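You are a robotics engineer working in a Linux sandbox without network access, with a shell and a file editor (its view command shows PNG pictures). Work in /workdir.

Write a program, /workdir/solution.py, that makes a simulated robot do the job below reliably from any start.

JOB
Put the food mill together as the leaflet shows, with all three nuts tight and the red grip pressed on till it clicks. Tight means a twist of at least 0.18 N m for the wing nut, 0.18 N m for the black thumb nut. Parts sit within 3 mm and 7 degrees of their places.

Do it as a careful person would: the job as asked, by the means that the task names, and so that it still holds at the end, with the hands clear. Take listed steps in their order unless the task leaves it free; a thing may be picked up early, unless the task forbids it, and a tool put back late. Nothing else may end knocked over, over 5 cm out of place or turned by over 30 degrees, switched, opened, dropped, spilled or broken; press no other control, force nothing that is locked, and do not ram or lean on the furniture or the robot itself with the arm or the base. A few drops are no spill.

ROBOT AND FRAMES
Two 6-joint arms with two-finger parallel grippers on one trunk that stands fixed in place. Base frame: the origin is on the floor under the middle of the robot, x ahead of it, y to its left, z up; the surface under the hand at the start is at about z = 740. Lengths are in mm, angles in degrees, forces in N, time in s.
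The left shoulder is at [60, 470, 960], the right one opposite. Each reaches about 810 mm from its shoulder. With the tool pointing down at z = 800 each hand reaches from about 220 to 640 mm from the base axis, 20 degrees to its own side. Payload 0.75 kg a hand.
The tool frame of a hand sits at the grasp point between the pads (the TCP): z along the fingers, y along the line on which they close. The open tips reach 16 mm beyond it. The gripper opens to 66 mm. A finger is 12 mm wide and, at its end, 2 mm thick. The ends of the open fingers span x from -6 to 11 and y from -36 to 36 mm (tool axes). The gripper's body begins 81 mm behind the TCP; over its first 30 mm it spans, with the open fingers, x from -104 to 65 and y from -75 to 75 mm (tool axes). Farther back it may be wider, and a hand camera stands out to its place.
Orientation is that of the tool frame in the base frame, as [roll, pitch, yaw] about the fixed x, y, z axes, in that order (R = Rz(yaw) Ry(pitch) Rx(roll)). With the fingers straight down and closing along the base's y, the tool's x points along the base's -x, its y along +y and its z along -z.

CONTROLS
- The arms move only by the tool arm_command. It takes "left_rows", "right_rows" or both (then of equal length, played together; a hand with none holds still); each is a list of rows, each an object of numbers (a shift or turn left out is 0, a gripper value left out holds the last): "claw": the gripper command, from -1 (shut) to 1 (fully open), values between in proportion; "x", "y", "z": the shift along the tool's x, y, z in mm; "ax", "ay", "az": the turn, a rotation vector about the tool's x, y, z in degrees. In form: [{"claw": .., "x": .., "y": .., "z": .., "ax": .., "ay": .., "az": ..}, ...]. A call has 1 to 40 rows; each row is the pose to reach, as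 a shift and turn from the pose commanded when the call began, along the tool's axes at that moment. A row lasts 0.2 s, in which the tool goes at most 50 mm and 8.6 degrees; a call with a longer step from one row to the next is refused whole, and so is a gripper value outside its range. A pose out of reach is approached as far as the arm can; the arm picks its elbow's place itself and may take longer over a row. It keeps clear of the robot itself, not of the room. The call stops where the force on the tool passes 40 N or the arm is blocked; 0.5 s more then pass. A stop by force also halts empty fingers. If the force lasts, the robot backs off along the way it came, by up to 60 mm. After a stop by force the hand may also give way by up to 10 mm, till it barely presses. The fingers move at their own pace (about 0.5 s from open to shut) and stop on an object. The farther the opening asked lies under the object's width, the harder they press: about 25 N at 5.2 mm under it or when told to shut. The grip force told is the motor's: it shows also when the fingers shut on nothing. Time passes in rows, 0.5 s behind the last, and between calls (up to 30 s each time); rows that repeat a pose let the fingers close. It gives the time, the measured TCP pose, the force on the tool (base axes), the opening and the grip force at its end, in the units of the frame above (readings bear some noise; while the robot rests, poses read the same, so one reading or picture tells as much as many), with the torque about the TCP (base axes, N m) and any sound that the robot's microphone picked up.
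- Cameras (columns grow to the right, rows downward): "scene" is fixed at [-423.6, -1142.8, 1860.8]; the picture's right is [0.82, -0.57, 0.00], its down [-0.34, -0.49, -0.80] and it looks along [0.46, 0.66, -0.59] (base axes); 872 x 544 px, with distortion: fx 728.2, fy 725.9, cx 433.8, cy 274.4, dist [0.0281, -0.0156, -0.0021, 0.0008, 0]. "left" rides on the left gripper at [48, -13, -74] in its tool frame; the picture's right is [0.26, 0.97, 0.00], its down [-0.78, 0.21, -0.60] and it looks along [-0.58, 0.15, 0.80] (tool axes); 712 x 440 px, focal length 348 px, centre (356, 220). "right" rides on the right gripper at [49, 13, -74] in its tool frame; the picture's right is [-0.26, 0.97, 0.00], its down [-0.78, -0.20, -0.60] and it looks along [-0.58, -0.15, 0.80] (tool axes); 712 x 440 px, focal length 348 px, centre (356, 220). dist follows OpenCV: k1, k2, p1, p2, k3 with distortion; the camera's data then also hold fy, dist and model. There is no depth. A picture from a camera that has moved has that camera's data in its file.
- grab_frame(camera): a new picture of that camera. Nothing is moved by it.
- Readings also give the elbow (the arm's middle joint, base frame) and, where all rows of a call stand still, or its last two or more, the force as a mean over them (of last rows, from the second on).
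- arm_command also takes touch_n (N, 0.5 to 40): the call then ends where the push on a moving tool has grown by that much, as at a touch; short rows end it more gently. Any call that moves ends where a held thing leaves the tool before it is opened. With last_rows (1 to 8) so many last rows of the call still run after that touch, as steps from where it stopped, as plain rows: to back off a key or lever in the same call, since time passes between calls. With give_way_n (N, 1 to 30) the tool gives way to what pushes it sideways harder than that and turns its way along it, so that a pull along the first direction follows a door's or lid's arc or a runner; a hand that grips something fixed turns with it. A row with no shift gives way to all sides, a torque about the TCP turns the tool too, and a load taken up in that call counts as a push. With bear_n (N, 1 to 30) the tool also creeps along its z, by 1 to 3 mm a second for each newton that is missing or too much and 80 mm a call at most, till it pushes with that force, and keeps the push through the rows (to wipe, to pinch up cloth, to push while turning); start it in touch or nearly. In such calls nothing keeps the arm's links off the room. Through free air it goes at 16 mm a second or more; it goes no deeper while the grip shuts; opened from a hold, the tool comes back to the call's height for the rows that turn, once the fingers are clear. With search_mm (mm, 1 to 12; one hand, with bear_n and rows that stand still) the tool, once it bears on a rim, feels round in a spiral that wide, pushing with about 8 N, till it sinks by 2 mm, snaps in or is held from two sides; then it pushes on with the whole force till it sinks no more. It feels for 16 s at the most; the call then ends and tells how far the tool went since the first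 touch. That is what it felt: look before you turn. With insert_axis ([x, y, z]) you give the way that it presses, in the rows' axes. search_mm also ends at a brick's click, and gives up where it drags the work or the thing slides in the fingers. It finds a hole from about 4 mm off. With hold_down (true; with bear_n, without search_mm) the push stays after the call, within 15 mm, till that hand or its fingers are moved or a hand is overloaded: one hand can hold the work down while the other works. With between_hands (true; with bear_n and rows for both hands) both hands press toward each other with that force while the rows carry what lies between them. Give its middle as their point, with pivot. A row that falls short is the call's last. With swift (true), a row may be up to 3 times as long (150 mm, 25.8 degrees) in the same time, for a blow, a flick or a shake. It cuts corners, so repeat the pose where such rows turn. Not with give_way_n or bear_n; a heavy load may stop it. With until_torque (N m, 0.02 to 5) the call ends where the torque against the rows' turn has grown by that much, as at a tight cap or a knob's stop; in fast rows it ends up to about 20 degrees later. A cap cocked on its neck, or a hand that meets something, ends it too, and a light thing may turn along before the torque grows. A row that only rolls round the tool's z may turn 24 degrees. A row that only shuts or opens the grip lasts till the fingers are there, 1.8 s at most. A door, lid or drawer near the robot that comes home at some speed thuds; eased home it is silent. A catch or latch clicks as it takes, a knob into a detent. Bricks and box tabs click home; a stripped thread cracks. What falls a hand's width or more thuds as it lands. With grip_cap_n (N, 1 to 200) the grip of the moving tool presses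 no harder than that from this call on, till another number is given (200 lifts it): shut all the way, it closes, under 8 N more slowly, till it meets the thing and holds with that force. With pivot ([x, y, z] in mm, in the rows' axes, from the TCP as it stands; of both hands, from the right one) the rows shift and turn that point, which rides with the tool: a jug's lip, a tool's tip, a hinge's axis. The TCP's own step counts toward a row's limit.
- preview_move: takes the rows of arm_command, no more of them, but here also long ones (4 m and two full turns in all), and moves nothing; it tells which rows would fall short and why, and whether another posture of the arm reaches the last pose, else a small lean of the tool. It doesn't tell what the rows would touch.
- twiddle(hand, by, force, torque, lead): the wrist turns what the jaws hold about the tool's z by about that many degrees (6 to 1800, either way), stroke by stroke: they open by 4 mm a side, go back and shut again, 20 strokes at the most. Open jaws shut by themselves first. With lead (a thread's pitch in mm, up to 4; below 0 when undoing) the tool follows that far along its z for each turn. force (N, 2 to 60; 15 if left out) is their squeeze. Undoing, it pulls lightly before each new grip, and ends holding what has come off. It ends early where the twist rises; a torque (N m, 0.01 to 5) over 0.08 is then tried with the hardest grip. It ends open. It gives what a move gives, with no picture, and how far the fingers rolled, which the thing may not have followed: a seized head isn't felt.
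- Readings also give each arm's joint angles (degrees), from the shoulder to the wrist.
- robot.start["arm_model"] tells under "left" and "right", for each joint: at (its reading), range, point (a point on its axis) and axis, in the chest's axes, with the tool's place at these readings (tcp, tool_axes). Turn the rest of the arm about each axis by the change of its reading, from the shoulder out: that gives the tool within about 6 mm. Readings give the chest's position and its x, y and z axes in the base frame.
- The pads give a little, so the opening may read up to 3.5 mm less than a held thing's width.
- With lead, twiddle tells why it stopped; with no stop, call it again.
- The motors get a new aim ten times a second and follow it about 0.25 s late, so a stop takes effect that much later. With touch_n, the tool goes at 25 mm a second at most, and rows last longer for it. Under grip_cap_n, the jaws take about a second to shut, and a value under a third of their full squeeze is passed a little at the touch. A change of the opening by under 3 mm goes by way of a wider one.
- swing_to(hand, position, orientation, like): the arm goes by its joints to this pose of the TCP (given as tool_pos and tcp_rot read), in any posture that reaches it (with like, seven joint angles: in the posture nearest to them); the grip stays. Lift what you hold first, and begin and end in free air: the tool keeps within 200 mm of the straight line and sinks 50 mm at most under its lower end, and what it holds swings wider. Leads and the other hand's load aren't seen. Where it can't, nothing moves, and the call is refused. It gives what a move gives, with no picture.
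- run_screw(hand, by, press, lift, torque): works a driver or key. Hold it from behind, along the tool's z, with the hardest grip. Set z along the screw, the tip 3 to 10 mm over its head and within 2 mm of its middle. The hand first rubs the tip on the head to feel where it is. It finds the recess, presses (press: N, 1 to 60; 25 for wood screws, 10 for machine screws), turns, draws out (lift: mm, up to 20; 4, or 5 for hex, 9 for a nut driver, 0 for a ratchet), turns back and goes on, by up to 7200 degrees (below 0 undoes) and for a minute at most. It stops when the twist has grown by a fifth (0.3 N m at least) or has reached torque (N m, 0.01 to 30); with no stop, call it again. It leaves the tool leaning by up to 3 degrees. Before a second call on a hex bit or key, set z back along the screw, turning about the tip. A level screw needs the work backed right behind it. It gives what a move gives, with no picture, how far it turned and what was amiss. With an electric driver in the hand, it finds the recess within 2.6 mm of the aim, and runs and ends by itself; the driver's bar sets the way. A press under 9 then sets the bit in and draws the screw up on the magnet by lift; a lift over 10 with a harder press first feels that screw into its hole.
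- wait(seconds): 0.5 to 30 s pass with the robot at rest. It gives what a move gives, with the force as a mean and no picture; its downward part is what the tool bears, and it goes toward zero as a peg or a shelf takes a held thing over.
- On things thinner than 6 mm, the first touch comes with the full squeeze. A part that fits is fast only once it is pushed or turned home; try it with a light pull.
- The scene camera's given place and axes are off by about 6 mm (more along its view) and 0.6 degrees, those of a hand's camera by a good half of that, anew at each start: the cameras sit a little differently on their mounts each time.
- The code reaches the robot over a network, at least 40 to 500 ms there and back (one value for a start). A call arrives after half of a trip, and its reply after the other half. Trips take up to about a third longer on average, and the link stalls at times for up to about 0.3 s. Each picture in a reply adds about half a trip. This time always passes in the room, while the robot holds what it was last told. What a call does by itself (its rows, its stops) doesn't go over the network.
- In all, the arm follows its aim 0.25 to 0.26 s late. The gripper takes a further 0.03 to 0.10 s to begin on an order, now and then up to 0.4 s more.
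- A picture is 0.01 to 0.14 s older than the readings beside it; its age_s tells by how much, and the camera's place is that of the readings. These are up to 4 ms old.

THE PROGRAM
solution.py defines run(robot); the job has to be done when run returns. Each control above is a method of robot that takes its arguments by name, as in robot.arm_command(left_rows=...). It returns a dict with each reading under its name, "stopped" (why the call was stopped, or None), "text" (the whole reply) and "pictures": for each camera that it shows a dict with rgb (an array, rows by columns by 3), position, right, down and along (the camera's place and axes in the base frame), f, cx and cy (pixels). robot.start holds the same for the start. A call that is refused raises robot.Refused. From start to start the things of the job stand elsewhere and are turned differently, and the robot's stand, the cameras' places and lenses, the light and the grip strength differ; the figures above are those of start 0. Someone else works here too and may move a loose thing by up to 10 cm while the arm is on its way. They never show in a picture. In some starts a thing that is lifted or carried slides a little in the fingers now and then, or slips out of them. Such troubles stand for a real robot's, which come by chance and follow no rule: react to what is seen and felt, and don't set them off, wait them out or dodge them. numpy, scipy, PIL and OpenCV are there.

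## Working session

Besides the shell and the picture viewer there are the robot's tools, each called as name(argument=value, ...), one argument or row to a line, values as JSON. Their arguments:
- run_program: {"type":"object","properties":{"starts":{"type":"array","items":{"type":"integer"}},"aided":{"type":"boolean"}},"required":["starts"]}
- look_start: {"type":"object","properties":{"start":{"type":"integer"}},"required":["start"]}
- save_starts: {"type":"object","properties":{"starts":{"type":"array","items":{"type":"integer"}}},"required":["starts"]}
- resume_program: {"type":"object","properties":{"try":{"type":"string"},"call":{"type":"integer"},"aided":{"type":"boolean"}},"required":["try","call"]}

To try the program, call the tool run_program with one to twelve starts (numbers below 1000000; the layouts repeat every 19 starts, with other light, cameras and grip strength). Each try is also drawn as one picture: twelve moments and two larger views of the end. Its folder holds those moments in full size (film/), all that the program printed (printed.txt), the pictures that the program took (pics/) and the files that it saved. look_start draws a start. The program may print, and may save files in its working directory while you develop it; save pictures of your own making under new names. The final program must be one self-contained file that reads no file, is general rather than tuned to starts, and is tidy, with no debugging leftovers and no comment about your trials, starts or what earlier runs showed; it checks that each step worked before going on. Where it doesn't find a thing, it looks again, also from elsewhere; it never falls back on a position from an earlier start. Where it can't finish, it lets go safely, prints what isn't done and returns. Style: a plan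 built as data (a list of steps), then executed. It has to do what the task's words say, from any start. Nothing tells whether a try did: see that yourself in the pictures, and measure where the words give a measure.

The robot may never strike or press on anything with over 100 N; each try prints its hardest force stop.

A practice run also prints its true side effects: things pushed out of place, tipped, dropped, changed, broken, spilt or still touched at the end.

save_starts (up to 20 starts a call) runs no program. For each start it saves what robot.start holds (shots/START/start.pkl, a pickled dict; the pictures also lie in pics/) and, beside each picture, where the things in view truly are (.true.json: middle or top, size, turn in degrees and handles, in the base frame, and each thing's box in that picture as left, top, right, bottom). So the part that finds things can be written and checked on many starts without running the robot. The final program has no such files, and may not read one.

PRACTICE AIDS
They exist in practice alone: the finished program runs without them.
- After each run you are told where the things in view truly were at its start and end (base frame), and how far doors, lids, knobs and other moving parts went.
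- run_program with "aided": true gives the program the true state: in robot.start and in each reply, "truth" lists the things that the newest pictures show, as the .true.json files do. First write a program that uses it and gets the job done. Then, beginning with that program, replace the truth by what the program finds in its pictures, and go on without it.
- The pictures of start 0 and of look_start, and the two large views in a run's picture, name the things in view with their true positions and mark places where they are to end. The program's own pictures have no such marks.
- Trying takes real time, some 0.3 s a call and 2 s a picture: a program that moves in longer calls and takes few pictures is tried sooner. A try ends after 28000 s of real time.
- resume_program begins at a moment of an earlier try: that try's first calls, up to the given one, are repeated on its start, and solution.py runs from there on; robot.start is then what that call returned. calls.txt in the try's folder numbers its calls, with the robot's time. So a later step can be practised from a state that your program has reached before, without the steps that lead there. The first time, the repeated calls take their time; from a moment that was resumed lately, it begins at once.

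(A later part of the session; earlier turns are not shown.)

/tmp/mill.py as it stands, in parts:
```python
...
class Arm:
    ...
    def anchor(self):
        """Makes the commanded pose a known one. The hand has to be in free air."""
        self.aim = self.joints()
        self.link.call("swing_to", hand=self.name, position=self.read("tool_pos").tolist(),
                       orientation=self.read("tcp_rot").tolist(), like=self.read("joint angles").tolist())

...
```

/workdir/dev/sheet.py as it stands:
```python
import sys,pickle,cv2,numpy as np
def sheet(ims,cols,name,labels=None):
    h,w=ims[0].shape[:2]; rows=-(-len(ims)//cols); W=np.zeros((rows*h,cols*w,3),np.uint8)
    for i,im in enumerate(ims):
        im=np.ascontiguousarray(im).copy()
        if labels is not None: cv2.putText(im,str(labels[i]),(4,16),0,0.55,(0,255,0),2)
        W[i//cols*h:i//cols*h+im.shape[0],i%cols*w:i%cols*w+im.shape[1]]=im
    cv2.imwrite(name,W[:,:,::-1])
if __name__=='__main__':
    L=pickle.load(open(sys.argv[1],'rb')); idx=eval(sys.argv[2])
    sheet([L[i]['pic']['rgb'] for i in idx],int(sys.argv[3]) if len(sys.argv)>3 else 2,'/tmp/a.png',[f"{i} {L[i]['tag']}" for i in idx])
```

```bash
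cd /workdir && cat src/c_vision.py
```

```text
# ---------------------------------------------------------------- pictures

Outline = namedtuple("Outline", "points pixels normals lengths")


def sampled(image, pixels):
    pixels = pixels.astype(np.float32)
    return cv2.remap(image, pixels[..., 0], pixels[..., 1], cv2.INTER_LINEAR, borderMode=cv2.BORDER_REPLICATE)


def grown(mask, pixels):
    kernel = cv2.getStructuringElement(cv2.MORPH_ELLIPSE, (2 * abs(pixels) + 1,) * 2)
    return (cv2.dilate if pixels > 0 else cv2.erode)(mask.astype(np.uint8), kernel) > 0


class View:
    """A picture of a hand camera, with the arm's readings at that moment."""

    def __init__(self, picture, arm):
        self.rgb, self.arm, self.joints, self.opening = picture["rgb"], arm, arm.joints(), arm.opening
        self.focal, self.centre = picture["f"], np.array([picture["cx"], picture["cy"]]) - 0.5
        if "dist" in picture:
            old, new = (np.array([[self.focal, 0, self.centre[0]], [0, fy, self.centre[1]], Z])
                        for fy in (picture.get("fy", self.focal), self.focal))
            self.rgb = cv2.undistort(self.rgb, old, np.array(picture["dist"], float), None, new)
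        light = np.log(cv2.GaussianBlur(self.rgb.astype(np.float32), (0, 0), 0.6) + 25)
        colours = np.dstack([light.mean(2), light[..., 0] - light[..., 2], light[..., ::2].mean(2) - light[..., 1]])
        self.slopes = [cv2.Sobel(colours, -1, *order, scale=1 / 8) for order in ((1, 0), (0, 1))]
        self.slack = np.zeros(6)
        self.edge_maps = {}
        self.place()

    def place(self):
        """Takes over the arm's newest calibration."""
        self.tool = nudged(self.arm.tool_at(self.joints), self.slack)
        self.camera = self.tool @ self.arm.mount()
        self.eye = self.camera[:3, 3]
        self.masked = grown(self.silhouette(fingers(self.tool, self.opening)), 5)

    def project(self, points):
        local = (points - self.eye) @ self.camera[:3, :3]
        return local[..., :2] / np.maximum(local[..., 2:], 2) * self.focal + self.centre

    def on_plane(self, pixels, z):
        """Where the rays through these pixels meet the level plane at z."""
        flat = (np.asarray(pixels, float) - self.centre) / self.focal
        rays = flat @ self.camera[:3, :2].T + self.camera[:3, 2]
        return self.eye + rays * (z - self.eye[2]) / np.minimum(rays[..., 2:], -1e-3)

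    def silhouette(self, things):
        mask = np.zeros(self.rgb.shape[:2], np.uint8)
        for shape, pose in things:
            for solid in shape.solids:
                pixels = self.project(apply(pose, solid.corners)).clip(-8000, 8000)
                cv2.fillConvexPoly(mask, cv2.convexHull(np.rint(pixels * 4).astype(np.int32)), 1, shift=2)
        return mask > 0

    def shows(self, points, past_fingers=True):
        pixels = np.rint(self.project(points)).astype(int)
        shown = ((pixels > 2) & (pixels < np.array(self.rgb.shape[1::-1]) - 3)).all(-1)
        shown &= (points - self.eye) @ self.camera[:3, 2] > 15
        if past_fingers:
            shown[shown] = ~self.masked[pixels[shown][:, 1], pixels[shown][:, 0]]
        return shown

    def outline(self, shape, pose, others=(), in_hand=False):
        """The edges of a shape that this picture should show."""
        index = shape.visible(apply(inverse(pose), self.eye))
        index = index[self.shows(apply(pose, shape.points[index]), not in_hand)]
        points = apply(pose, shape.points[index])
        for other, place in others:
            if len(index):
                back = inverse(place)
                free = ~other.hides(apply(back, points), apply(back, self.eye), 0.5)
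                index, points = index[free], points[free]
        pixels = self.project(points)
        along = self.project(points + shape.steps[index] @ pose[:3, :3].T) - pixels
        return Outline(points, pixels, unit(along)[:, ::-1] * (1, -1), np.linalg.norm(along, axis=1))

    def seek(self, outline, reach):
        """For each outline point: how far along its normal the best edge lies, and how clear that is."""
        steps = np.arange(-1, 1.001, 1 / np.ceil(5 * min(reach, 10) + 2)) * (2.5 * reach + 1)
        normals = outline.normals[:, None]
        dx, dy = (sampled(slope, outline.pixels[:, None] + steps[:, None] * normals) for slope in self.slopes)
        across = np.linalg.norm(dx * normals[..., :1] + dy * normals[..., 1:], axis=-1)
        lengthwise = np.linalg.norm(dx * normals[..., 1:] - dy * normals[..., :1], axis=-1)
        strength = np.maximum(across - lengthwise, 0)[:, 1:-1] ** 2
        across = cv2.GaussianBlur(across, (5, 1), 0.9)
        before, here, after = across[:, :-2], across[:, 1:-1], across[:, 2:]
        clear = ((here >= before) & (here > after)) * strength / (strength + (0.025 + 0.005 * reach) ** 2)
        best = (clear * np.exp(-steps[1:-1] ** 2 / (2 * reach ** 2))).argmax(1)
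        at = np.arange(len(best)), best
        fine = (before[at] - after[at]) / np.minimum(before[at] - 2 * here[at] + after[at], -1e-9) / 2
        return steps[best + 1] + fine.clip(-1, 1) * (steps[1] - steps[0]), clear[at]

    def measure(self, outline, origin, reach):
        """Normal equations for a small move of the outline about origin, with its length and matched length."""
        if len(outline.points) < 3:
            return np.zeros((6, 6)), np.zeros(6), np.zeros(2)
        miss, clear = self.seek(outline, reach)
        weight = clear * np.minimum(outline.lengths, 6) / (3 * reach ** 2) / (1 + (miss / (0.6 * reach)) ** 2) ** 2
        local = (outline.points - self.eye) @ self.camera[:3, :3]
        slope = np.c_[outline.normals, -(outline.normals * local[:, :2]).sum(1) / local[:, 2]]
        slope = slope * self.focal / local[:, 2:] @ self.camera[:3, :3].T
        slope = np.hstack([slope, np.cross(outline.points - origin, slope)])
        matched = outline.lengths @ (clear * np.exp(-(miss / 1.2) ** 4))
        return slope.T @ (slope * weight[:, None]), slope.T @ (weight * miss), np.array([outline.lengths.sum(), matched])

    def edge_map(self, blur):
        """Edge strength by direction, spread by some pixels: for trying many poses quickly."""
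        if blur not in self.edge_maps:
            dx, dy = self.slopes
            maps = []
            for angle in np.arange(8) * np.pi / 8:
                c, s = np.float32([np.cos(angle), np.sin(angle)])
                strength = np.maximum(np.linalg.norm(dx * c + dy * s, axis=2) - 1.3 * np.linalg.norm(dx * s - dy * c, axis=2), 0) ** 2
                strength = cv2.dilate(strength / (strength + 0.04 ** 2) * ~self.masked, np.ones((blur | 1,) * 2, np.uint8))
                maps.append(np.uint8(255 * cv2.GaussianBlur(strength, (0, 0), blur / 2.5)))
            self.edge_maps[blur] = np.array(maps)
        return self.edge_maps[blur]

    def support(self, outline, shifts, blur):
        """For each shift of the outline: how long it shows, and how much of that lies on edges."""
        every = slice(None, None, len(outline.points) // 150 + 1)
        points = outline.points[every] + shifts[:, None]
        bins = np.rint(np.arctan2(outline.normals[every, 1], outline.normals[every, 0]) / (np.pi / 8)).astype(int) % 8
        pixels = np.rint(self.project(points)).astype(int).clip(0, np.array(self.rgb.shape[1::-1]) - 1)
        lengths = self.shows(points) * outline.lengths[every] * every.step
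        return np.c_[lengths.sum(1), (self.edge_map(blur)[bins, pixels[..., 1], pixels[..., 0]] * lengths).sum(1) / 255]


def share(tally):
    """The part of an outline that was found; little is made of a short one."""
    return tally[..., 1] / (tally[..., 0] + 30)


def align(views, shape, pose, doubt, reaches, others=()):
    """Fits one shape to the pictures, starting from pose and held to it by doubt."""
    start, tally = pose, np.zeros(2)
    for reach in reaches:
        normal = np.diag(doubt ** -2.0)
        pull, tally = -normal @ difference(pose, start), np.zeros(2)
        for view in views:
            matrix, vector, counts = view.measure(view.outline(shape, pose, others), pose[:3, 3], reach)
            normal, pull, tally = normal + matrix, pull + vector, tally + counts
        pose = nudged(pose, np.linalg.solve(normal, pull))
    return pose, tally


def grid(half, step, heights=(0,)):
    line = np.arange(-(half // step), half // step + 1) * step
    return np.array([(x, y, z) for x in line for y in line for z in heights], float)


def scan(views, shape, poses, shifts, blur, keep, others=()):
    """The most promising of these poses, each at its best shift."""
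    found = []
    for pose in poses:
        scores = share(sum(view.support(view.outline(shape, pose, others, in_hand=True), shifts, blur) for view in views))
        found.append((scores.max(), frame(shifts[scores.argmax()]) @ pose))
    return [pose for _, pose in sorted(found, key=lambda entry: -entry[0])[:keep]]


# ---------------------------------------------------------------- what is known of the arms and the things

@dataclass(eq=False)
class Thing:
    name: str
    kind: str
    slot: slice
    pose: np.ndarray = None      # in the base frame; in the tool frame while held; None while not found
    arm: object = None           # the arm that holds it
    fitted: bool = False

    @property
    def shape(self):
        return SHAPES[self.kind]

    def placed(self):
        return self.arm.tool() @ self.pose if self.arm else self.pose


ARM_DOUBT = np.r_[np.radians([2, 1.5, 1.5, 4, 4, 2]), np.radians([0, 0.08, 0.15, 0.2, 0.2, 0]) + 1e-6,
                  spread(12, 0.12), spread(3, 0.35)]
VIEW_DOUBT = spread(0.3, 0.07)


class World:
    """One Kalman filter over both arms' errors and the poses of all things."""

    def __init__(self, arms, kinds):
        self.arms, first = arms, len(ARM_DOUBT) * len(arms)
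        for number, arm in enumerate(arms):
            arm.slot = slice(number * len(ARM_DOUBT), (number + 1) * len(ARM_DOUBT))
        self.things = {name: Thing(name, kind, slice(first + 6 * number, first + 6 * number + 6))
                       for number, (name, kind) in enumerate(kinds.items())}
        self.covariance = np.diag(np.r_[np.tile(ARM_DOUBT, len(arms)), np.ones(6 * len(kinds))] ** 2)

    def __getitem__(self, name):
        return self.things[name]

    def known(self, but=()):
        return [thing for thing in self.things.values() if thing.pose is not None and thing not in but]

    def scenery(self, but=()):
        return [(thing.shape, thing.placed()) for thing in self.known(but)]

    def put(self, thing, pose, doubt, arm=None):
        """Forgets what was known of a thing and takes it to be at pose."""
        thing.pose, thing.arm = pose, arm
        self.covariance[thing.slot] = self.covariance[:, thing.slot] = 0
        self.covariance[thing.slot, thing.slot] = np.diag(doubt ** 2)

    def loosen(self, thing, doubt):
        self.covariance[thing.slot, thing.slot] += np.diag(doubt ** 2)

    def sensitivity(self, view, thing, origin, size):
        """How the state moves a thing (None: the view's own fingers) as the camera sees it."""
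        def mover(arm, joints):
            tool = view.tool if arm is view.arm else arm.tool()
            rows = np.zeros((6, size))
            rows[:, arm.slot] = lever(origin - tool[:3, 3]) @ arm.tool_slopes(joints)
            return rows

        rows = np.zeros((6, size))
        mount = slice(view.arm.slot.stop - 6, view.arm.slot.stop)
        rows[:, mount] = -lever(origin - view.eye) @ np.kron(np.eye(2), view.tool[:3, :3])
        if thing is not None:
            rows[:, thing.slot] = np.kron(np.eye(2), thing.arm.tool()[:3, :3]) if thing.arm else np.eye(6)
            if thing.arm is not view.arm:
                rows -= mover(view.arm, view.joints)
                if thing.arm:
                    rows += mover(thing.arm, thing.arm.joints())
        return rows

    def update(self, views, things, reaches=(3, 2, 1.5, 1.2), seeds=(), own_fingers=False, least=0.0):
        """Refines all from the edges of these things in these views; returns how well each was matched.

        seeds: (view, thing, pose) says where a thing seems to lie in a view, to start from there.
        If a thing is matched by less than `least`, nothing is learnt.
        """
        states = len(self.covariance)
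        size = states + 6 * len(views)
        prior = np.diag(np.r_[np.zeros(states), np.tile(VIEW_DOUBT, len(views)) ** -2.0])
        prior[:states, :states] = np.linalg.inv(self.covariance)
        errors, poses = [arm.errors for arm in self.arms], {thing: thing.pose for thing in self.known()}
        change, normal, tallies = np.zeros(size), prior, {}

        def take(change):
            for arm, old in zip(self.arms, errors):
                arm.errors = old + change[arm.slot]
            for thing, old in poses.items():
                thing.pose = nudged(old, change[thing.slot])
            for number, view in enumerate(views):
                view.slack = change[states + 6 * number:][:6]
                view.place()

        def slopes(view, thing, origin):
            rows = self.sensitivity(view, thing, origin, size)
            if thing is not None and thing.arm is not view.arm:
                first = states + 6 * views.index(view)
                rows[:, first:first + 6] = -lever(origin - view.tool[:3, 3])
            return rows

        def seen_at(view, thing):
            return view.tool @ thing.pose if thing.arm is view.arm else thing.placed()

        sightings = [(view, thing, inverse(view.camera) @ pose) for view, thing, pose in seeds]
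        take(change)
        for reach in (None,) * (3 if seeds else 0) + tuple(reaches):
            normal, pull, tallies = prior.copy(), -prior @ change, {thing: np.zeros(2) for thing in things}
            terms = []
            for view, thing, relative in sightings if reach is None else ():
                pose, matrix = seen_at(view, thing), np.diag(spread(0.5, 0.2) ** -2.0)
                terms.append((slopes(view, thing, pose[:3, 3]), matrix, matrix @ difference(view.camera @ relative, pose)))
            for view in views if reach else ():
                hand = fingers(view.tool, view.opening)
                others = [pair for arm in self.arms if arm is not view.arm for pair in arm.bulk()]
                targets = [(None, *finger, [hand[1 - n]]) for n, finger in enumerate(hand) if own_fingers]
                targets += [(thing, thing.shape, seen_at(view, thing),
                             self.scenery([thing]) + others + hand * (thing.arm is view.arm)) for thing in things]
                for thing, shape, pose, cover in targets:
                    outline = view.outline(shape, pose, cover, thing is None or thing.arm is view.arm)
                    if thing is None:
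                        outline = Outline(*(part[apply(inverse(pose), outline.points)[:, 2] > -15] for part in outline))
                    middle = apply(pose, shape.middle)
                    matrix, vector, counts = view.measure(outline, middle, reach)
                    blur = np.linalg.inv(np.eye(6) + matrix * np.r_[[0.12] * 3, [0.15 / shape.radius] * 3] ** 2)
                    terms.append((lever(middle - pose[:3, 3]) @ slopes(view, thing, pose[:3, 3]), blur @ matrix, blur @ vector))
                    if thing is not None:
                        tallies[thing] += counts
            for rows, matrix, vector in terms:
                normal += rows.T @ matrix @ rows
                pull += rows.T @ vector
            change = change + np.linalg.solve(normal, pull)
            take(change)
        if any(share(tally) < least for tally in tallies.values()):
            take(np.zeros(size))
        else:
            covariance = np.linalg.inv(normal)[:states, :states]
            self.covariance = (covariance + covariance.T) / 2
        return {thing: share(tally) for thing, tally in tallies.items()}
```

```bash
cd /workdir && cat src/d_arm.py dev/exp.py dev/load.py solution.py
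```

```text
# ---------------------------------------------------------------- one arm

FULL_OPENING = 66.0


class Link:
    """The robot and its newest readings."""

    def __init__(self, robot):
        self.robot, self.reading = robot, robot.start

    def call(self, control, **arguments):
        try:
            reply = getattr(self.robot, control)(**arguments)
        except self.robot.Refused as refusal:
            raise Trouble(f"{control} was refused: {refusal}") from None
        if "left_tool_pos" in reply:
            self.reading = reply
        return reply


def slackness(side, joints):
    """How far each joint's aim lies from the joint at rest, and how much farther it must lead to move it."""
    load = weight_torques(*forward(side, joints))
    return (np.radians(load * [0, -0.135, -0.115, -0.4, -0.4, 0]),
            np.radians([0.135, 0.2 + 0.075 * abs(load[1]), 0.33, 0.18, 0.22, 0.125]))


def between(start, end, count):
    step = difference(end, start)
    return [nudged(start, step * k / count) for k in range(1, count + 1)]


class Arm:
    """An arm as it truly stands: its readings, put right by the errors that the World has learnt.

    errors: the joints' offsets and their sag, the stand's shift and turn, the camera's shift and turn.
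    """

    def __init__(self, link, name):
        self.link, self.name, self.side = link, name, SIDES[name]
        self.errors = np.zeros(len(ARM_DOUBT))
        self.slot = None
        self.aim = self.joints()
        camera = link.reading["pictures"][name]
        axes = Rotation.from_matrix(np.array([camera["right"], camera["down"], camera["along"]]).T).as_matrix()
        self.given_mount = inverse(self.read_pose()) @ frame(camera["position"], axes)

    def read(self, what):
        return np.array(self.link.reading[f"{self.name}_{what}"], float)

    @property
    def opening(self):
        return float(self.read("opening"))

    def read_pose(self):
        return frame(self.read("tool_pos"), Rotation.from_euler("xyz", self.read("tcp_rot"), degrees=True).as_matrix())

    def joints(self):
        return backward(self.side, self.read_pose())

    def stand(self):
        return frame(shoulder(self.side) + self.errors[12:15], rotation(self.errors[15:18])) @ frame(-shoulder(self.side))

    def bent(self, joints):
        return self.errors[:6] + self.errors[6:12] * weight_torques(*forward(self.side, joints))

    def tool_at(self, joints):
        return self.stand() @ forward(self.side, joints + self.bent(joints))[0]

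    def tool(self):
        return self.tool_at(self.joints())

    def tool_slopes(self, joints):
        tool, points, directions = forward(self.side, joints + self.bent(joints))
        slopes = jacobian(tool[:3, 3], points, directions)
        return np.hstack([slopes, slopes * weight_torques(tool, points, directions),
                          lever(tool[:3, 3] - shoulder(self.side)), np.zeros((6, 6))])

    def mount(self):
        return nudged(self.given_mount, self.errors[18:])

    def bulk(self):
        tool = self.tool()
        return fingers(tool, self.opening) + [(PALM, tool)]

    def joints_for(self, tool):
        """The readings at which the tool truly has this pose."""
        true = backward(self.side, inverse(self.stand()) @ tool)
        return true - self.bent(true - self.errors[:6])

    def rows(self, aims, opening=None):
        back, rows = inverse(forward(self.side, self.aim)[0]), []
        for aim in aims:
            step = back @ forward(self.side, aim)[0]
            rows.append(dict(zip(("x", "y", "z", "ax", "ay", "az"), [*step[:3, 3].tolist(), *np.degrees(rotation_vector(step)).tolist()])))
            if opening is not None:
                rows[-1]["claw"] = float(np.clip(2 * opening / FULL_OPENING - 1, -1, 1))
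        return rows

    def play(self, aims, opening=None, **options):
        """Sends the joints' aims, one a row. False if the arm did not get through them."""
        for first in range(0, len(aims), 20):
            batch = aims[first:first + 20]
            reply = self.link.call("arm_command", **{f"{self.name}_rows": self.rows(batch, opening)}, **options)
            if reply["stopped"] or "approached as far" in reply["text"]:
                self.aim = self.joints()
                return False
            self.aim = batch[-1]
        return True

    def paced(self, aims, pace):
        """The way through these aims, cut into rows of at most `pace` mm."""
        cut = []
        for start, end in zip([self.aim] + aims, aims):
            tool, points, directions = forward(self.side, (start + end) / 2)
            speed = jacobian(tool[:3, 3], points, directions) @ (end - start)
            count = int(max(np.linalg.norm(speed[:3]) / pace, np.degrees(np.linalg.norm(speed[3:])) / min(6.5, pace))) + 1
            cut += list(np.linspace(start, end, count + 1)[1:])
        return cut

    def follow(self, path, pace=30.0, opening=None, **options):
        """Takes the joints along a path of readings, leading each by the lag that its friction causes."""
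        start, aims, gone = self.joints(), [], np.zeros(6)
        sag, friction = slackness(self.side, start)
        way = np.clip((self.aim - start - sag) / friction, -1, 1)
        for before, joints in zip([start] + path, path):
            step = joints - before
            gone = np.where(gone * step >= 0, gone + step, step)
            way = np.where(abs(gone) > 0.0008, np.sign(gone), way)
            sag, friction = slackness(self.side, joints)
            aims += [before + sag + way * friction] * (not aims) + [joints + sag + way * friction]
        return self.play(self.paced(aims, pace), opening, **options)

    def line(self, tool):
        start = self.tool()
        return [self.joints_for(pose) for pose in between(start, tool, int(np.abs(difference(tool, start) / spread(10, 3)).max()) + 1)]

    def glide(self, tool, pace=12.0, **options):
        return self.follow(self.line(tool), pace, **options)

    def settle(self, point, target, within=0.4, height=1.5, tries=14):
        """Brings a point of the tool to target. The wrist, which moves only in jerks, is left as it stands."""
        for _ in range(tries):
            joints, place = self.joints(), apply(self.tool(), point)
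            miss, (sag, friction) = target - place, slackness(self.side, joints)
            if np.hypot(*miss[:2]) < within and abs(miss[2]) < height:
                return True
            slopes = jacobian(place, *forward(self.side, joints)[1:])[:3]
            used = [0, 1, 2] if abs(miss[2]) > 0.8 * height else [0, 2]
            step = np.zeros(6)
            step[used] = np.linalg.solve(slopes[:len(used), used], miss[:len(used)])
            way = np.sign(step) * (abs(step) * np.linalg.norm(slopes, axis=0) > 0.5 * within)
            lead = np.clip(way * (self.aim - joints - sag), 0.5 * friction, friction + 0.004)
            self.play([np.where(way, joints + sag + way * (lead + 0.7 * abs(step)), self.aim)])
        return False

    def relax(self):
        """Takes all push off the joints."""
        self.play([self.joints() + slackness(self.side, self.joints())[0]])

    def anchor(self):
        """Makes the commanded pose a known one. The hand has to be in free air."""
        self.aim = self.joints()
        self.link.call("swing_to", hand=self.name, position=self.read("tool_pos").tolist(),
                       orientation=self.read("tcp_rot").tolist(), like=self.read("joint angles").tolist())

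    def set_fingers(self, opening, **options):
        self.play([self.aim] * 4, opening, **options)

    def look(self):
        return View(self.link.call("grab_frame", camera=self.name)["pictures"][self.name], self)


from load import *
import time
NAMES={'hopper':'hopper','disc':'disc','paddle':'paddle','sleeve':'sleeve','bar':'bar','crank':'crank','wing1':'wing nut','wing2':'wing nut','thumb':'thumb nut','grip':'grip','board1':'board','board2':'board'}
class Log:
    L=[]
class CLink(Link):
    n=0
    def call(self,c,**a):
        self.n+=1; r=Link.call(self,c,**a)
        if r.get('stopped') and c=='arm_command': print('   STOP',self.n,r['stopped'])
        return r
def setup(robot,state=None):
    link=CLink(robot)
    if state: link.n=pickle.load(open(state,'rb')).get('n',86)
    if state: link.call('wait',seconds=.5)
    if 'pictures' not in link.reading or 'left' not in link.reading['pictures']:
        link.reading=dict(link.reading,pictures={h:link.call('grab_frame',camera=h)['pictures'][h] for h in SIDES})
    arms={h:Arm(link,h) for h in SIDES}
    W=World(list(arms.values()),NAMES)
    if state is None:
        E,C,P=pickle.load(open('/workdir/dev/cal0.pkl','rb'))
        for h in arms: arms[h].errors=E[h]
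        W.covariance[:48,:48]=C*2
        cnt={}
        for a in arms.values(): a.anchor(); rep(a,'anchor')
        for n,p in P.items():
            k=n.rstrip('0123456789')
            if k in('wing','board'): cnt[k]=cnt.get(k,0)+1; k+=str(cnt[k])
            W.put(W[k],p,spread(.5,.3))
    else:
        S=pickle.load(open(state,'rb'))
        for h in arms: arms[h].errors,arms[h].aim=S['arms'][h]
        W.covariance=S['cov']
        for n,(p,h) in S['things'].items(): W[n].pose=p; W[n].arm=arms.get(h)
    return link,arms['left'],arms['right'],W
def save(W,name):
    pickle.dump(dict(n=W.arms[0].link.n,arms={a.name:(a.errors,a.aim) for a in W.arms},cov=W.covariance,things={n:(t.pose,t.arm and t.arm.name) for n,t in W.things.items()}),open(name,'wb'))
    print('saved',name,'call',W.arms[0].link.n)
def go(arm,tool,z=960,**kw):
    q0=arm.joints(); q1=arm.joints_for(tool); t0=arm.tool()
    up=lambda t: arm.joints_for(shift(z=max(0,z-t[2,3]))@t)
    path=[]
    if t0[2,3]<z: path+=arm.line(shift(z=z-t0[2,3])@t0)
    a=path[-1] if path else q0
    path+=list(np.linspace(a,up(tool),12)[1:])
    if tool[2,3]<z: path+=[arm.joints_for(p) for p in between(shift(z=z-tool[2,3])@tool,tool,8)]
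    if not arm.follow(path,**kw): print('!! go',arm.link.reading['text'][:400])
def yaw_for(arm,p): return heading(np.array(p)-shoulder(arm.side))
def rep(arm,tag=''):
    r=arm.link.reading; t=arm.tool()
    snd=[l for l in r['text'].split('\n') if any(w in l.lower() for w in('sound','click','heard','thud','crack'))]
    print(tag,'%.1f'%r['time'],t[:3,3],'tilt %.1f'%tilt(t@DOWN),'lag',forward(arm.side,arm.aim)[0][:3,3]-arm.read_pose()[:3,3],'F',arm.read('force'),'Tz',arm.read('wrist_torque')[2],'open',arm.opening,arm.read('grip_force'),r['stopped'],snd)
IMS=[]
def snap(arm,W,things=(),tag='',fit=True,reaches=(4,3,2,1.5,1.2)):
    v=arm.look(); th=[W[n] for n in things]
    if fit and th:
        s=W.update([v],th,reaches,own_fingers=True); print(tag,{t.name:round(float(x),2) for t,x in s.items()})
    im=draw(v,[(t.shape,t.placed()) for t in th],1,None,.7,arm.bulk()[:2],True)
    cv2.putText(im,f'{len(IMS)} {tag}',(4,16),0,.55,(255,255,0),2); IMS.append(im)
    cv2.imwrite(f'snap{len(IMS)-1}.png',im[:,:,::-1])
    return v
def truth(link,name):
    return [(t['centre'],t['yaw'],t['tilt'],t['foot_top_z']) for t in link.reading.get('truth',[]) if name in t['name']]
def done(cols=3,f=.7,pick=None):
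    if IMS: sheet([cv2.resize(i,None,fx=f,fy=f,interpolation=cv2.INTER_AREA) for i in (IMS if pick is None else [IMS[k] for k in pick])],cols,'/tmp/a.png')
def best_yaw(arm,pose,grasp,period,extra=0):
    c=[pose@turn(Z,a)@grasp for a in np.arange(0,360,period)]
    return min(c,key=lambda T:abs(wrapped(np.degrees(arm.joints_for(T)[5])-extra)))
def pick(arm,W,name,grasp,width,period=5,extra=0,look=True,lift=40):
    t=W[name]; T=best_yaw(arm,t.pose,grasp,period,extra); G=inverse(t.pose)@T
    arm.set_fingers(66)
    go(arm,T@shift(x=30,z=-60))
    if look:
        W.loosen(t,spread(1,1)); snap(arm,W,[name],name); arm.glide(T@shift(z=-35)); snap(arm,W,[name],name)
    T=t.pose@G
    arm.glide(T@shift(z=-25),opening=min(66,width+16)); arm.glide(T@shift(z=-2),pace=6); print('settle',arm.settle((0,0,0),T[:3,3],.5,1))
    arm.set_fingers(0); rep(arm,'shut')
    rel=inverse(arm.tool())@t.pose; W.put(t,rel,spread(1,2),arm)
    ok=arm.glide(shift(z=lift)@arm.tool()); rep(arm,'lifted')
    if not ok:
        W.put(t,T@inverse(G),spread(4,3)); arm.set_fingers(66); arm.glide(T@shift(x=30,z=-60)); snap(arm,W,[name],'again',reaches=(20,15,10,8,6,4,3,2,1.5)); return pick(arm,W,name,grasp,width,period,extra,look,lift)
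    snap(arm,W,[name],'held'); d=difference(t.pose,rel); print('in hand moved',d[:3],np.degrees(d[3:]),'rel',t.pose[:3,3],eul(t.pose@DOWN))
def carry(arm,W,name,seat,hover,period=5,extra=0,z=960):
    t=W[name]; T=best_yaw(arm,seat,inverse(t.pose),period,extra); seat=T@t.pose
    go(arm,shift(z=hover)@T,z=z); return seat
def sounds(arm): return [l for l in arm.link.reading['text'].split('\n') if any(w in l.lower() for w in('sound','heard','click'))]
def lower(arm,W,name,seat,z,step=3,push=8,arc=2):
    t=W[name]; out=[]
    q=arm.joints(); sag,fr=slackness(arm.side,q); arm.aim0=arm.aim
    aim=arm.aim.copy(); aim[1]=q[1]+sag[1]+fr[1]; z0=arm.read_pose()[2,3]; r=np.hypot(*(arm.tool()[:2,3]-shoulder(arm.side)[:2]))
    for k in range(1,30):
        if k<=arc: aim[1]+=step/r
        else: aim=backward(arm.side,shift(z=-step)@forward(arm.side,aim)[0])
        arm.play([aim.copy()]); cur=t.placed(); ex=arm.read_pose()[2,3]-(z0-k*step)
        out.append('%s ex%.1f F%s%s'%(np.round(cur[:3,3]-seat[:3,3],1),ex,np.round(arm.read('force')),sounds(arm) or ''))
        if cur[2,3]-seat[2,3]<z or ex>push: break
    print('   '+'\n   '.join(out))
def release(arm,W,name,width,up=50):
    t=W[name]; p=t.placed(); arm.relax(); arm.set_fingers(width); W.put(t,p,spread(1,2)); arm.glide(arm.tool()@shift(z=-up)); arm.set_fingers(66)
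def where(W,name):
    p=inverse(W['hopper'].pose)@W[name].placed(); print(name,'in hopper',p[:3,3],'tilt %.1f yaw %.1f'%(tilt(p),heading(p[:3,0])))
def roll(arm,deg,down=0,opening=None,step=22,pre=0,**kw):
    n=int(np.ceil(abs(deg)/step)); a0=forward(arm.side,arm.aim)[0]
    rows=[dict(az=0.)]*pre+[dict(az=float(deg*k/n),z=float(down*k/n)) for k in range(1,n+1)]
    if opening is not None: rows=[dict(r,claw=2*opening/66-1) for r in rows]
    r=arm.link.call('arm_command',**{arm.name+'_rows':rows},**kw)
    arm.aim=arm.joints() if r['stopped'] else backward(arm.side,a0@shift(z=down)@turn(Z,deg))
    return r
def extra(link):
    return [l for l in link.reading['text'].split('\n') if not l.startswith(('left','right','chest','time'))]
import glob,sys
sys.path.insert(0,'/workdir/dev')
SRC=''.join(open(f).read() for f in sorted(glob.glob('/workdir/src/*.py')))
open('/tmp/mill.py','w').write(SRC); sys.path.insert(0,'/tmp')
from mill import *
import pickle
from sheet import sheet
np.set_printoptions(precision=2,suppress=True,linewidth=170)
def draw(v,items,scale=1,crop=None,gamma=1,others=(),in_hand=False,cloud=False):
    im=cv2.resize((255*(v.rgb/255.)**gamma).astype(np.uint8),None,fx=scale,fy=scale,interpolation=cv2.INTER_CUBIC)
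    for i,(sh,p) in enumerate(items):
        u=v.project(apply(p,sh.cloud)) if cloud else v.outline(sh,p,items[:i]+items[i+1:]+list(others),in_hand).pixels
        for x,y in ((u+.5)*scale-.5).clip(-50,5000): cv2.circle(im,(int(x*4),int(y*4)),2,(0,255,0),-1,cv2.LINE_AA,2)
    return im if crop is None else im[crop[1]*scale:crop[3]*scale,crop[0]*scale:crop[2]*scale]
def eul(T): return Rotation.from_matrix(T[:3,:3]).as_euler('xyz',degrees=True)
import sys; sys.path.insert(0,'/workdir/dev')
from exp import *
WIDE=(14,12,10,8,6,4,3,2,1.5,1.2)
def run(robot):
    link,L,R,W=setup(robot,'/workdir/runs/017_start0/s8.pkl')
    H=W['hopper']; N=W['wing2']; C=W['crank']; P=W['paddle']
    R.relax(); R.set_fingers(44); R.glide(shift(z=60)@R.tool()); R.set_fingers(66)
    for n in ('hopper','bar','paddle','sleeve','disc'): W.loosen(W[n],spread((2,2,.1),(.1,.1,2)))
    N.pose=None
    for p in ((345,-10,960),(390,-20,950)): go(R,frame(p)@pointing(yaw_for(R,p)+(p[0]-360),15)); snap(R,W,['hopper','paddle','bar'],'hopper',reaches=WIDE)
    where(W,'paddle'); where(W,'bar'); print(H.pose[:3,3],heading(H.pose[:3,0]),truth(link,'paddle'))
    G=shift(z=3.5)@pointing(180,25)@shift(x=-2,z=-14)
    pick(R,W,'crank',G,20,period=360)
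    seat=carry(R,W,'crank',levelled(P.pose@shift(z=77)),32,period=90); snap(R,W,['crank','hopper','paddle','bar'],'over'); rep(R)
    tip=apply(P.pose,(0,0,90)); seat[:2,3]=tip[:2]
    R.glide(shift(z=17)@seat@inverse(C.pose),pace=5); snap(R,W,['crank','paddle','bar'],'over'); where(W,'crank'); save(W,'s9.pkl')
    R.settle(C.pose[:3,3],apply(seat,(0,0,16))); where(W,'crank')
    lower(R,W,'crank',seat,-3,push=5); where(W,'crank'); print(truth(link,'crank'),truth(link,'paddle'))
    release(R,W,'crank',36,60); snap(R,W,['crank','hopper','paddle'],'placed',reaches=WIDE); where(W,'crank'); print(truth(link,'crank'))
    G=shift(z=19)@DOWN
    pick(R,W,'thumb',G,26)
    seat=carry(R,W,'thumb',frame((285,-78,749)),10,z=850); lower(R,W,'thumb',seat,-3,push=3,arc=0); release(R,W,'thumb',44); snap(R,W,['thumb'],'relay',reaches=WIDE)
    go(R,frame((300,-380,1050))@DOWN)
    save(W,'s10.pkl'); done(pick=range(-12,0))
```

```bash
cd /workdir && sed -i 's/R.glide(shift(z=60)@R.tool()); R.set_fingers(66)/R.glide(shift(z=60)@R.tool()); R.set_fingers(66); R.anchor()/' solution.py
grep -n anchor solution.py
```

```text
7:    R.relax(); R.set_fingers(44); R.glide(shift(z=60)@R.tool()); R.set_fingers(66); R.anchor()
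```

resume_program(
  try="017_start0",
  call=360,
  aided=true,
)

```text
start 0: the program ran to its end; ended at 691 s after 104 calls; force stops 0; side effects: none; picture: runs/019_start0/film.png
truly, at the start (base frame, mm): food mill hopper middle [420.0, 100.0, 806.0], turned -93.0 degrees; sieve disc middle [290.0, 323.0, 758.0], turned 27.0 degrees; mill paddle middle [465.0, 413.0, 800.0], turned 11.0 degrees; spacer sleeve middle [352.0, 427.0, 770.0], turned 28.0 degrees; bridge bar middle [334.0, -300.0, 751.0], turned -55.0 degrees; mill crank middle [332.0, -114.0, 761.0], turned 148.0 degrees; wing nut middle [564.0, -270.0, 749.0], turned 145.0 degrees; wing nut middle [265.0, -67.0, 757.0], turned 90.0 degrees; black thumb nut middle [452.0, -165.0, 757.0], turned 29.0 degrees; red crank grip middle [537.0, -69.0, 768.0], turned 115.0 degrees; blue drying board middle [398.0, -163.0, 744.0], turned -89.0 degrees; blue drying board middle [406.0, 370.0, 753.0], turned -90.0 degrees; mill leaflet middle [732.0, 44.0, 873.0], turned -91.0 degrees
truly, at the end (base frame, mm): food mill hopper middle [421.0, 99.0, 806.0], turned -94.0 degrees; sieve disc middle [382.0, 101.0, 794.0], turned 10.0 degrees; mill paddle middle [382.0, 102.0, 838.0], turned -29.0 degrees; spacer sleeve middle [383.0, 101.0, 830.0], turned -12.0 degrees; bridge bar middle [382.0, 102.0, 856.0], turned 85.0 degrees; mill crank middle [366.0, 72.0, 874.0], turned -119.0 degrees; wing nut middle [564.0, -270.0, 748.0], turned 145.0 degrees; red crank grip middle [539.0, -68.0, 768.0], turned 115.0 degrees; blue drying board middle [406.0, 370.0, 753.0], turned -90.0 degrees; blue drying board middle [400.0, -161.0, 744.0], turned -89.0 degrees
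tilt 0.5 yaw -23.8
bar in hopper [  0.07   0.22 111.83] tilt 0.3 yaw 89.9
[381.5  102.3  740.88] -4.435019906551547 [([383.0, 101.0, 838.0], -32.0, 0, [787.0, 889.0])]
crank {'crank': 0.77}
crank {'crank': 0.85}
settle False
shut 590.6 [ 356.54 -128.78  767.61] tilt 24.8 lag [4.69 1.34 4.29] F [-2.4 -1.8  5. ] Tz -0.08 open 19.2 24.9 None []
lifted 592.9 [ 356.61 -129.08  807.27] tilt 24.8 lag [ 4.99  6.57 17.58] F [ 1.8  3.1 -7.4] Tz 0.08 open 19.2 24.9 None []
held {'crank': 0.55}
in hand moved [-0.33  0.43  0.57] [-0.3  -0.21 -0.08] rel [ 3.07  0.09 18.14] [  0.42 -24.77 179.78]
over {'crank': 0.48, 'hopper': 0.64, 'paddle': 0.67, 'bar': 0.7}
 605.3 [381.16  99.05 914.59] tilt 25.1 lag [-2.49  1.31  5.72] F [1.4 2.6 3.9] Tz -0.01 open 19.5 24.8 None []
over {'crank': 0.54, 'paddle': 0.65, 'bar': 0.68}
crank in hopper [  2.03   1.77 148.83] tilt 1.3 yaw -113.7
saved s9.pkl call 403
crank in hopper [  1.46   1.53 148.99] tilt 1.7 yaw -113.8
   [-2.1 -2.4 15.4] ex-7.2 F[ -7. -13.  -1.]
   [-2.1 -2.3 15.4] ex-4.2 F[0. 0. 2.]
   [-1.5 -1.1 14.6] ex-2.0 F[5. 9. 8.]
   [-1.6 -1.1 12.3] ex-1.3 F[3. 4. 2.]
   [-1.9 -1.3  8.3] ex-2.3 F[4. 7. 4.]
   [-1.9 -1.3  5.3] ex-2.3 F[-1. -2.  3.]
   [-1.9 -1.1  1.3] ex-3.3 F[5. 7. 4.]
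   [-1.5 -0.5  0.7] ex-0.9 F[ 5. 10.  7.]
   [-1.   0.1  0.6] ex2.0 F[ 8. 12. 10.]
   [-0.9  0.3  0.7] ex5.0 F[ 7. 10. 12.]
   [-0.7  0.6  0.8] ex8.1 F[ 5.  8. 12.]
crank in hopper [ -0.74   0.21 123.99] tilt 1.1 yaw -113.7
[([366.0, 73.0, 875.0], -119.0, 1, [862.0, 888.0]), ([539.0, -68.0, 768.0], 115.0, 0, [749.0, 787.0])] [([382.0, 102.0, 838.0], -29.0, 0, [787.0, 889.0])]
placed {'crank': 0.59, 'hopper': 0.64, 'paddle': 0.6}
crank in hopper [  0.1    0.15 123.52] tilt 0.7 yaw -114.7
[([366.0, 72.0, 874.0], -119.0, 3, [860.0, 889.0]), ([539.0, -68.0, 768.0], 115.0, 0, [749.0, 787.0])]
thumb {'thumb': 0.33}
thumb {'thumb': 0.31}
settle True
shut 662.5 [ 452.87 -165.77  770.41] tilt 0.8 lag [ 8.85  5.36 20.12] F [ 0.6  0.2 -0.4] Tz 0.05 open 24.3 25.2 None []
lifted 664.5 [ 451.83 -166.37  809.37] tilt 0.7 lag [ 8.52  4.91 22.16] F [ 1.7  0.  -6. ] Tz -0.02 open 24.3 24.6 None []
held {'thumb': 0.22}
in hand moved [-0.4   0.05 -0.68] [-0.24 -0.51 -0.04] rel [ 0.52  0.56 19.76] [-0.28 -0.31 39.57]
   [-0.8 -1.   8.1] ex0.5 F[0. 1. 3.]
   [-1.  -1.4  4.3] ex-0.2 F[-1. -0.  3.]
   [-0.5 -1.2  1.2] ex-0.3 F[-1.  0.  3.]
   [-0.4 -1.   0.8] ex2.3 F[-3. -4. 10.]
   [-0.4 -0.7  0.6] ex5.1 F[-4. -7. 13.]
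relay {'thumb': 0.61}
saved s10.pkl call 464
```

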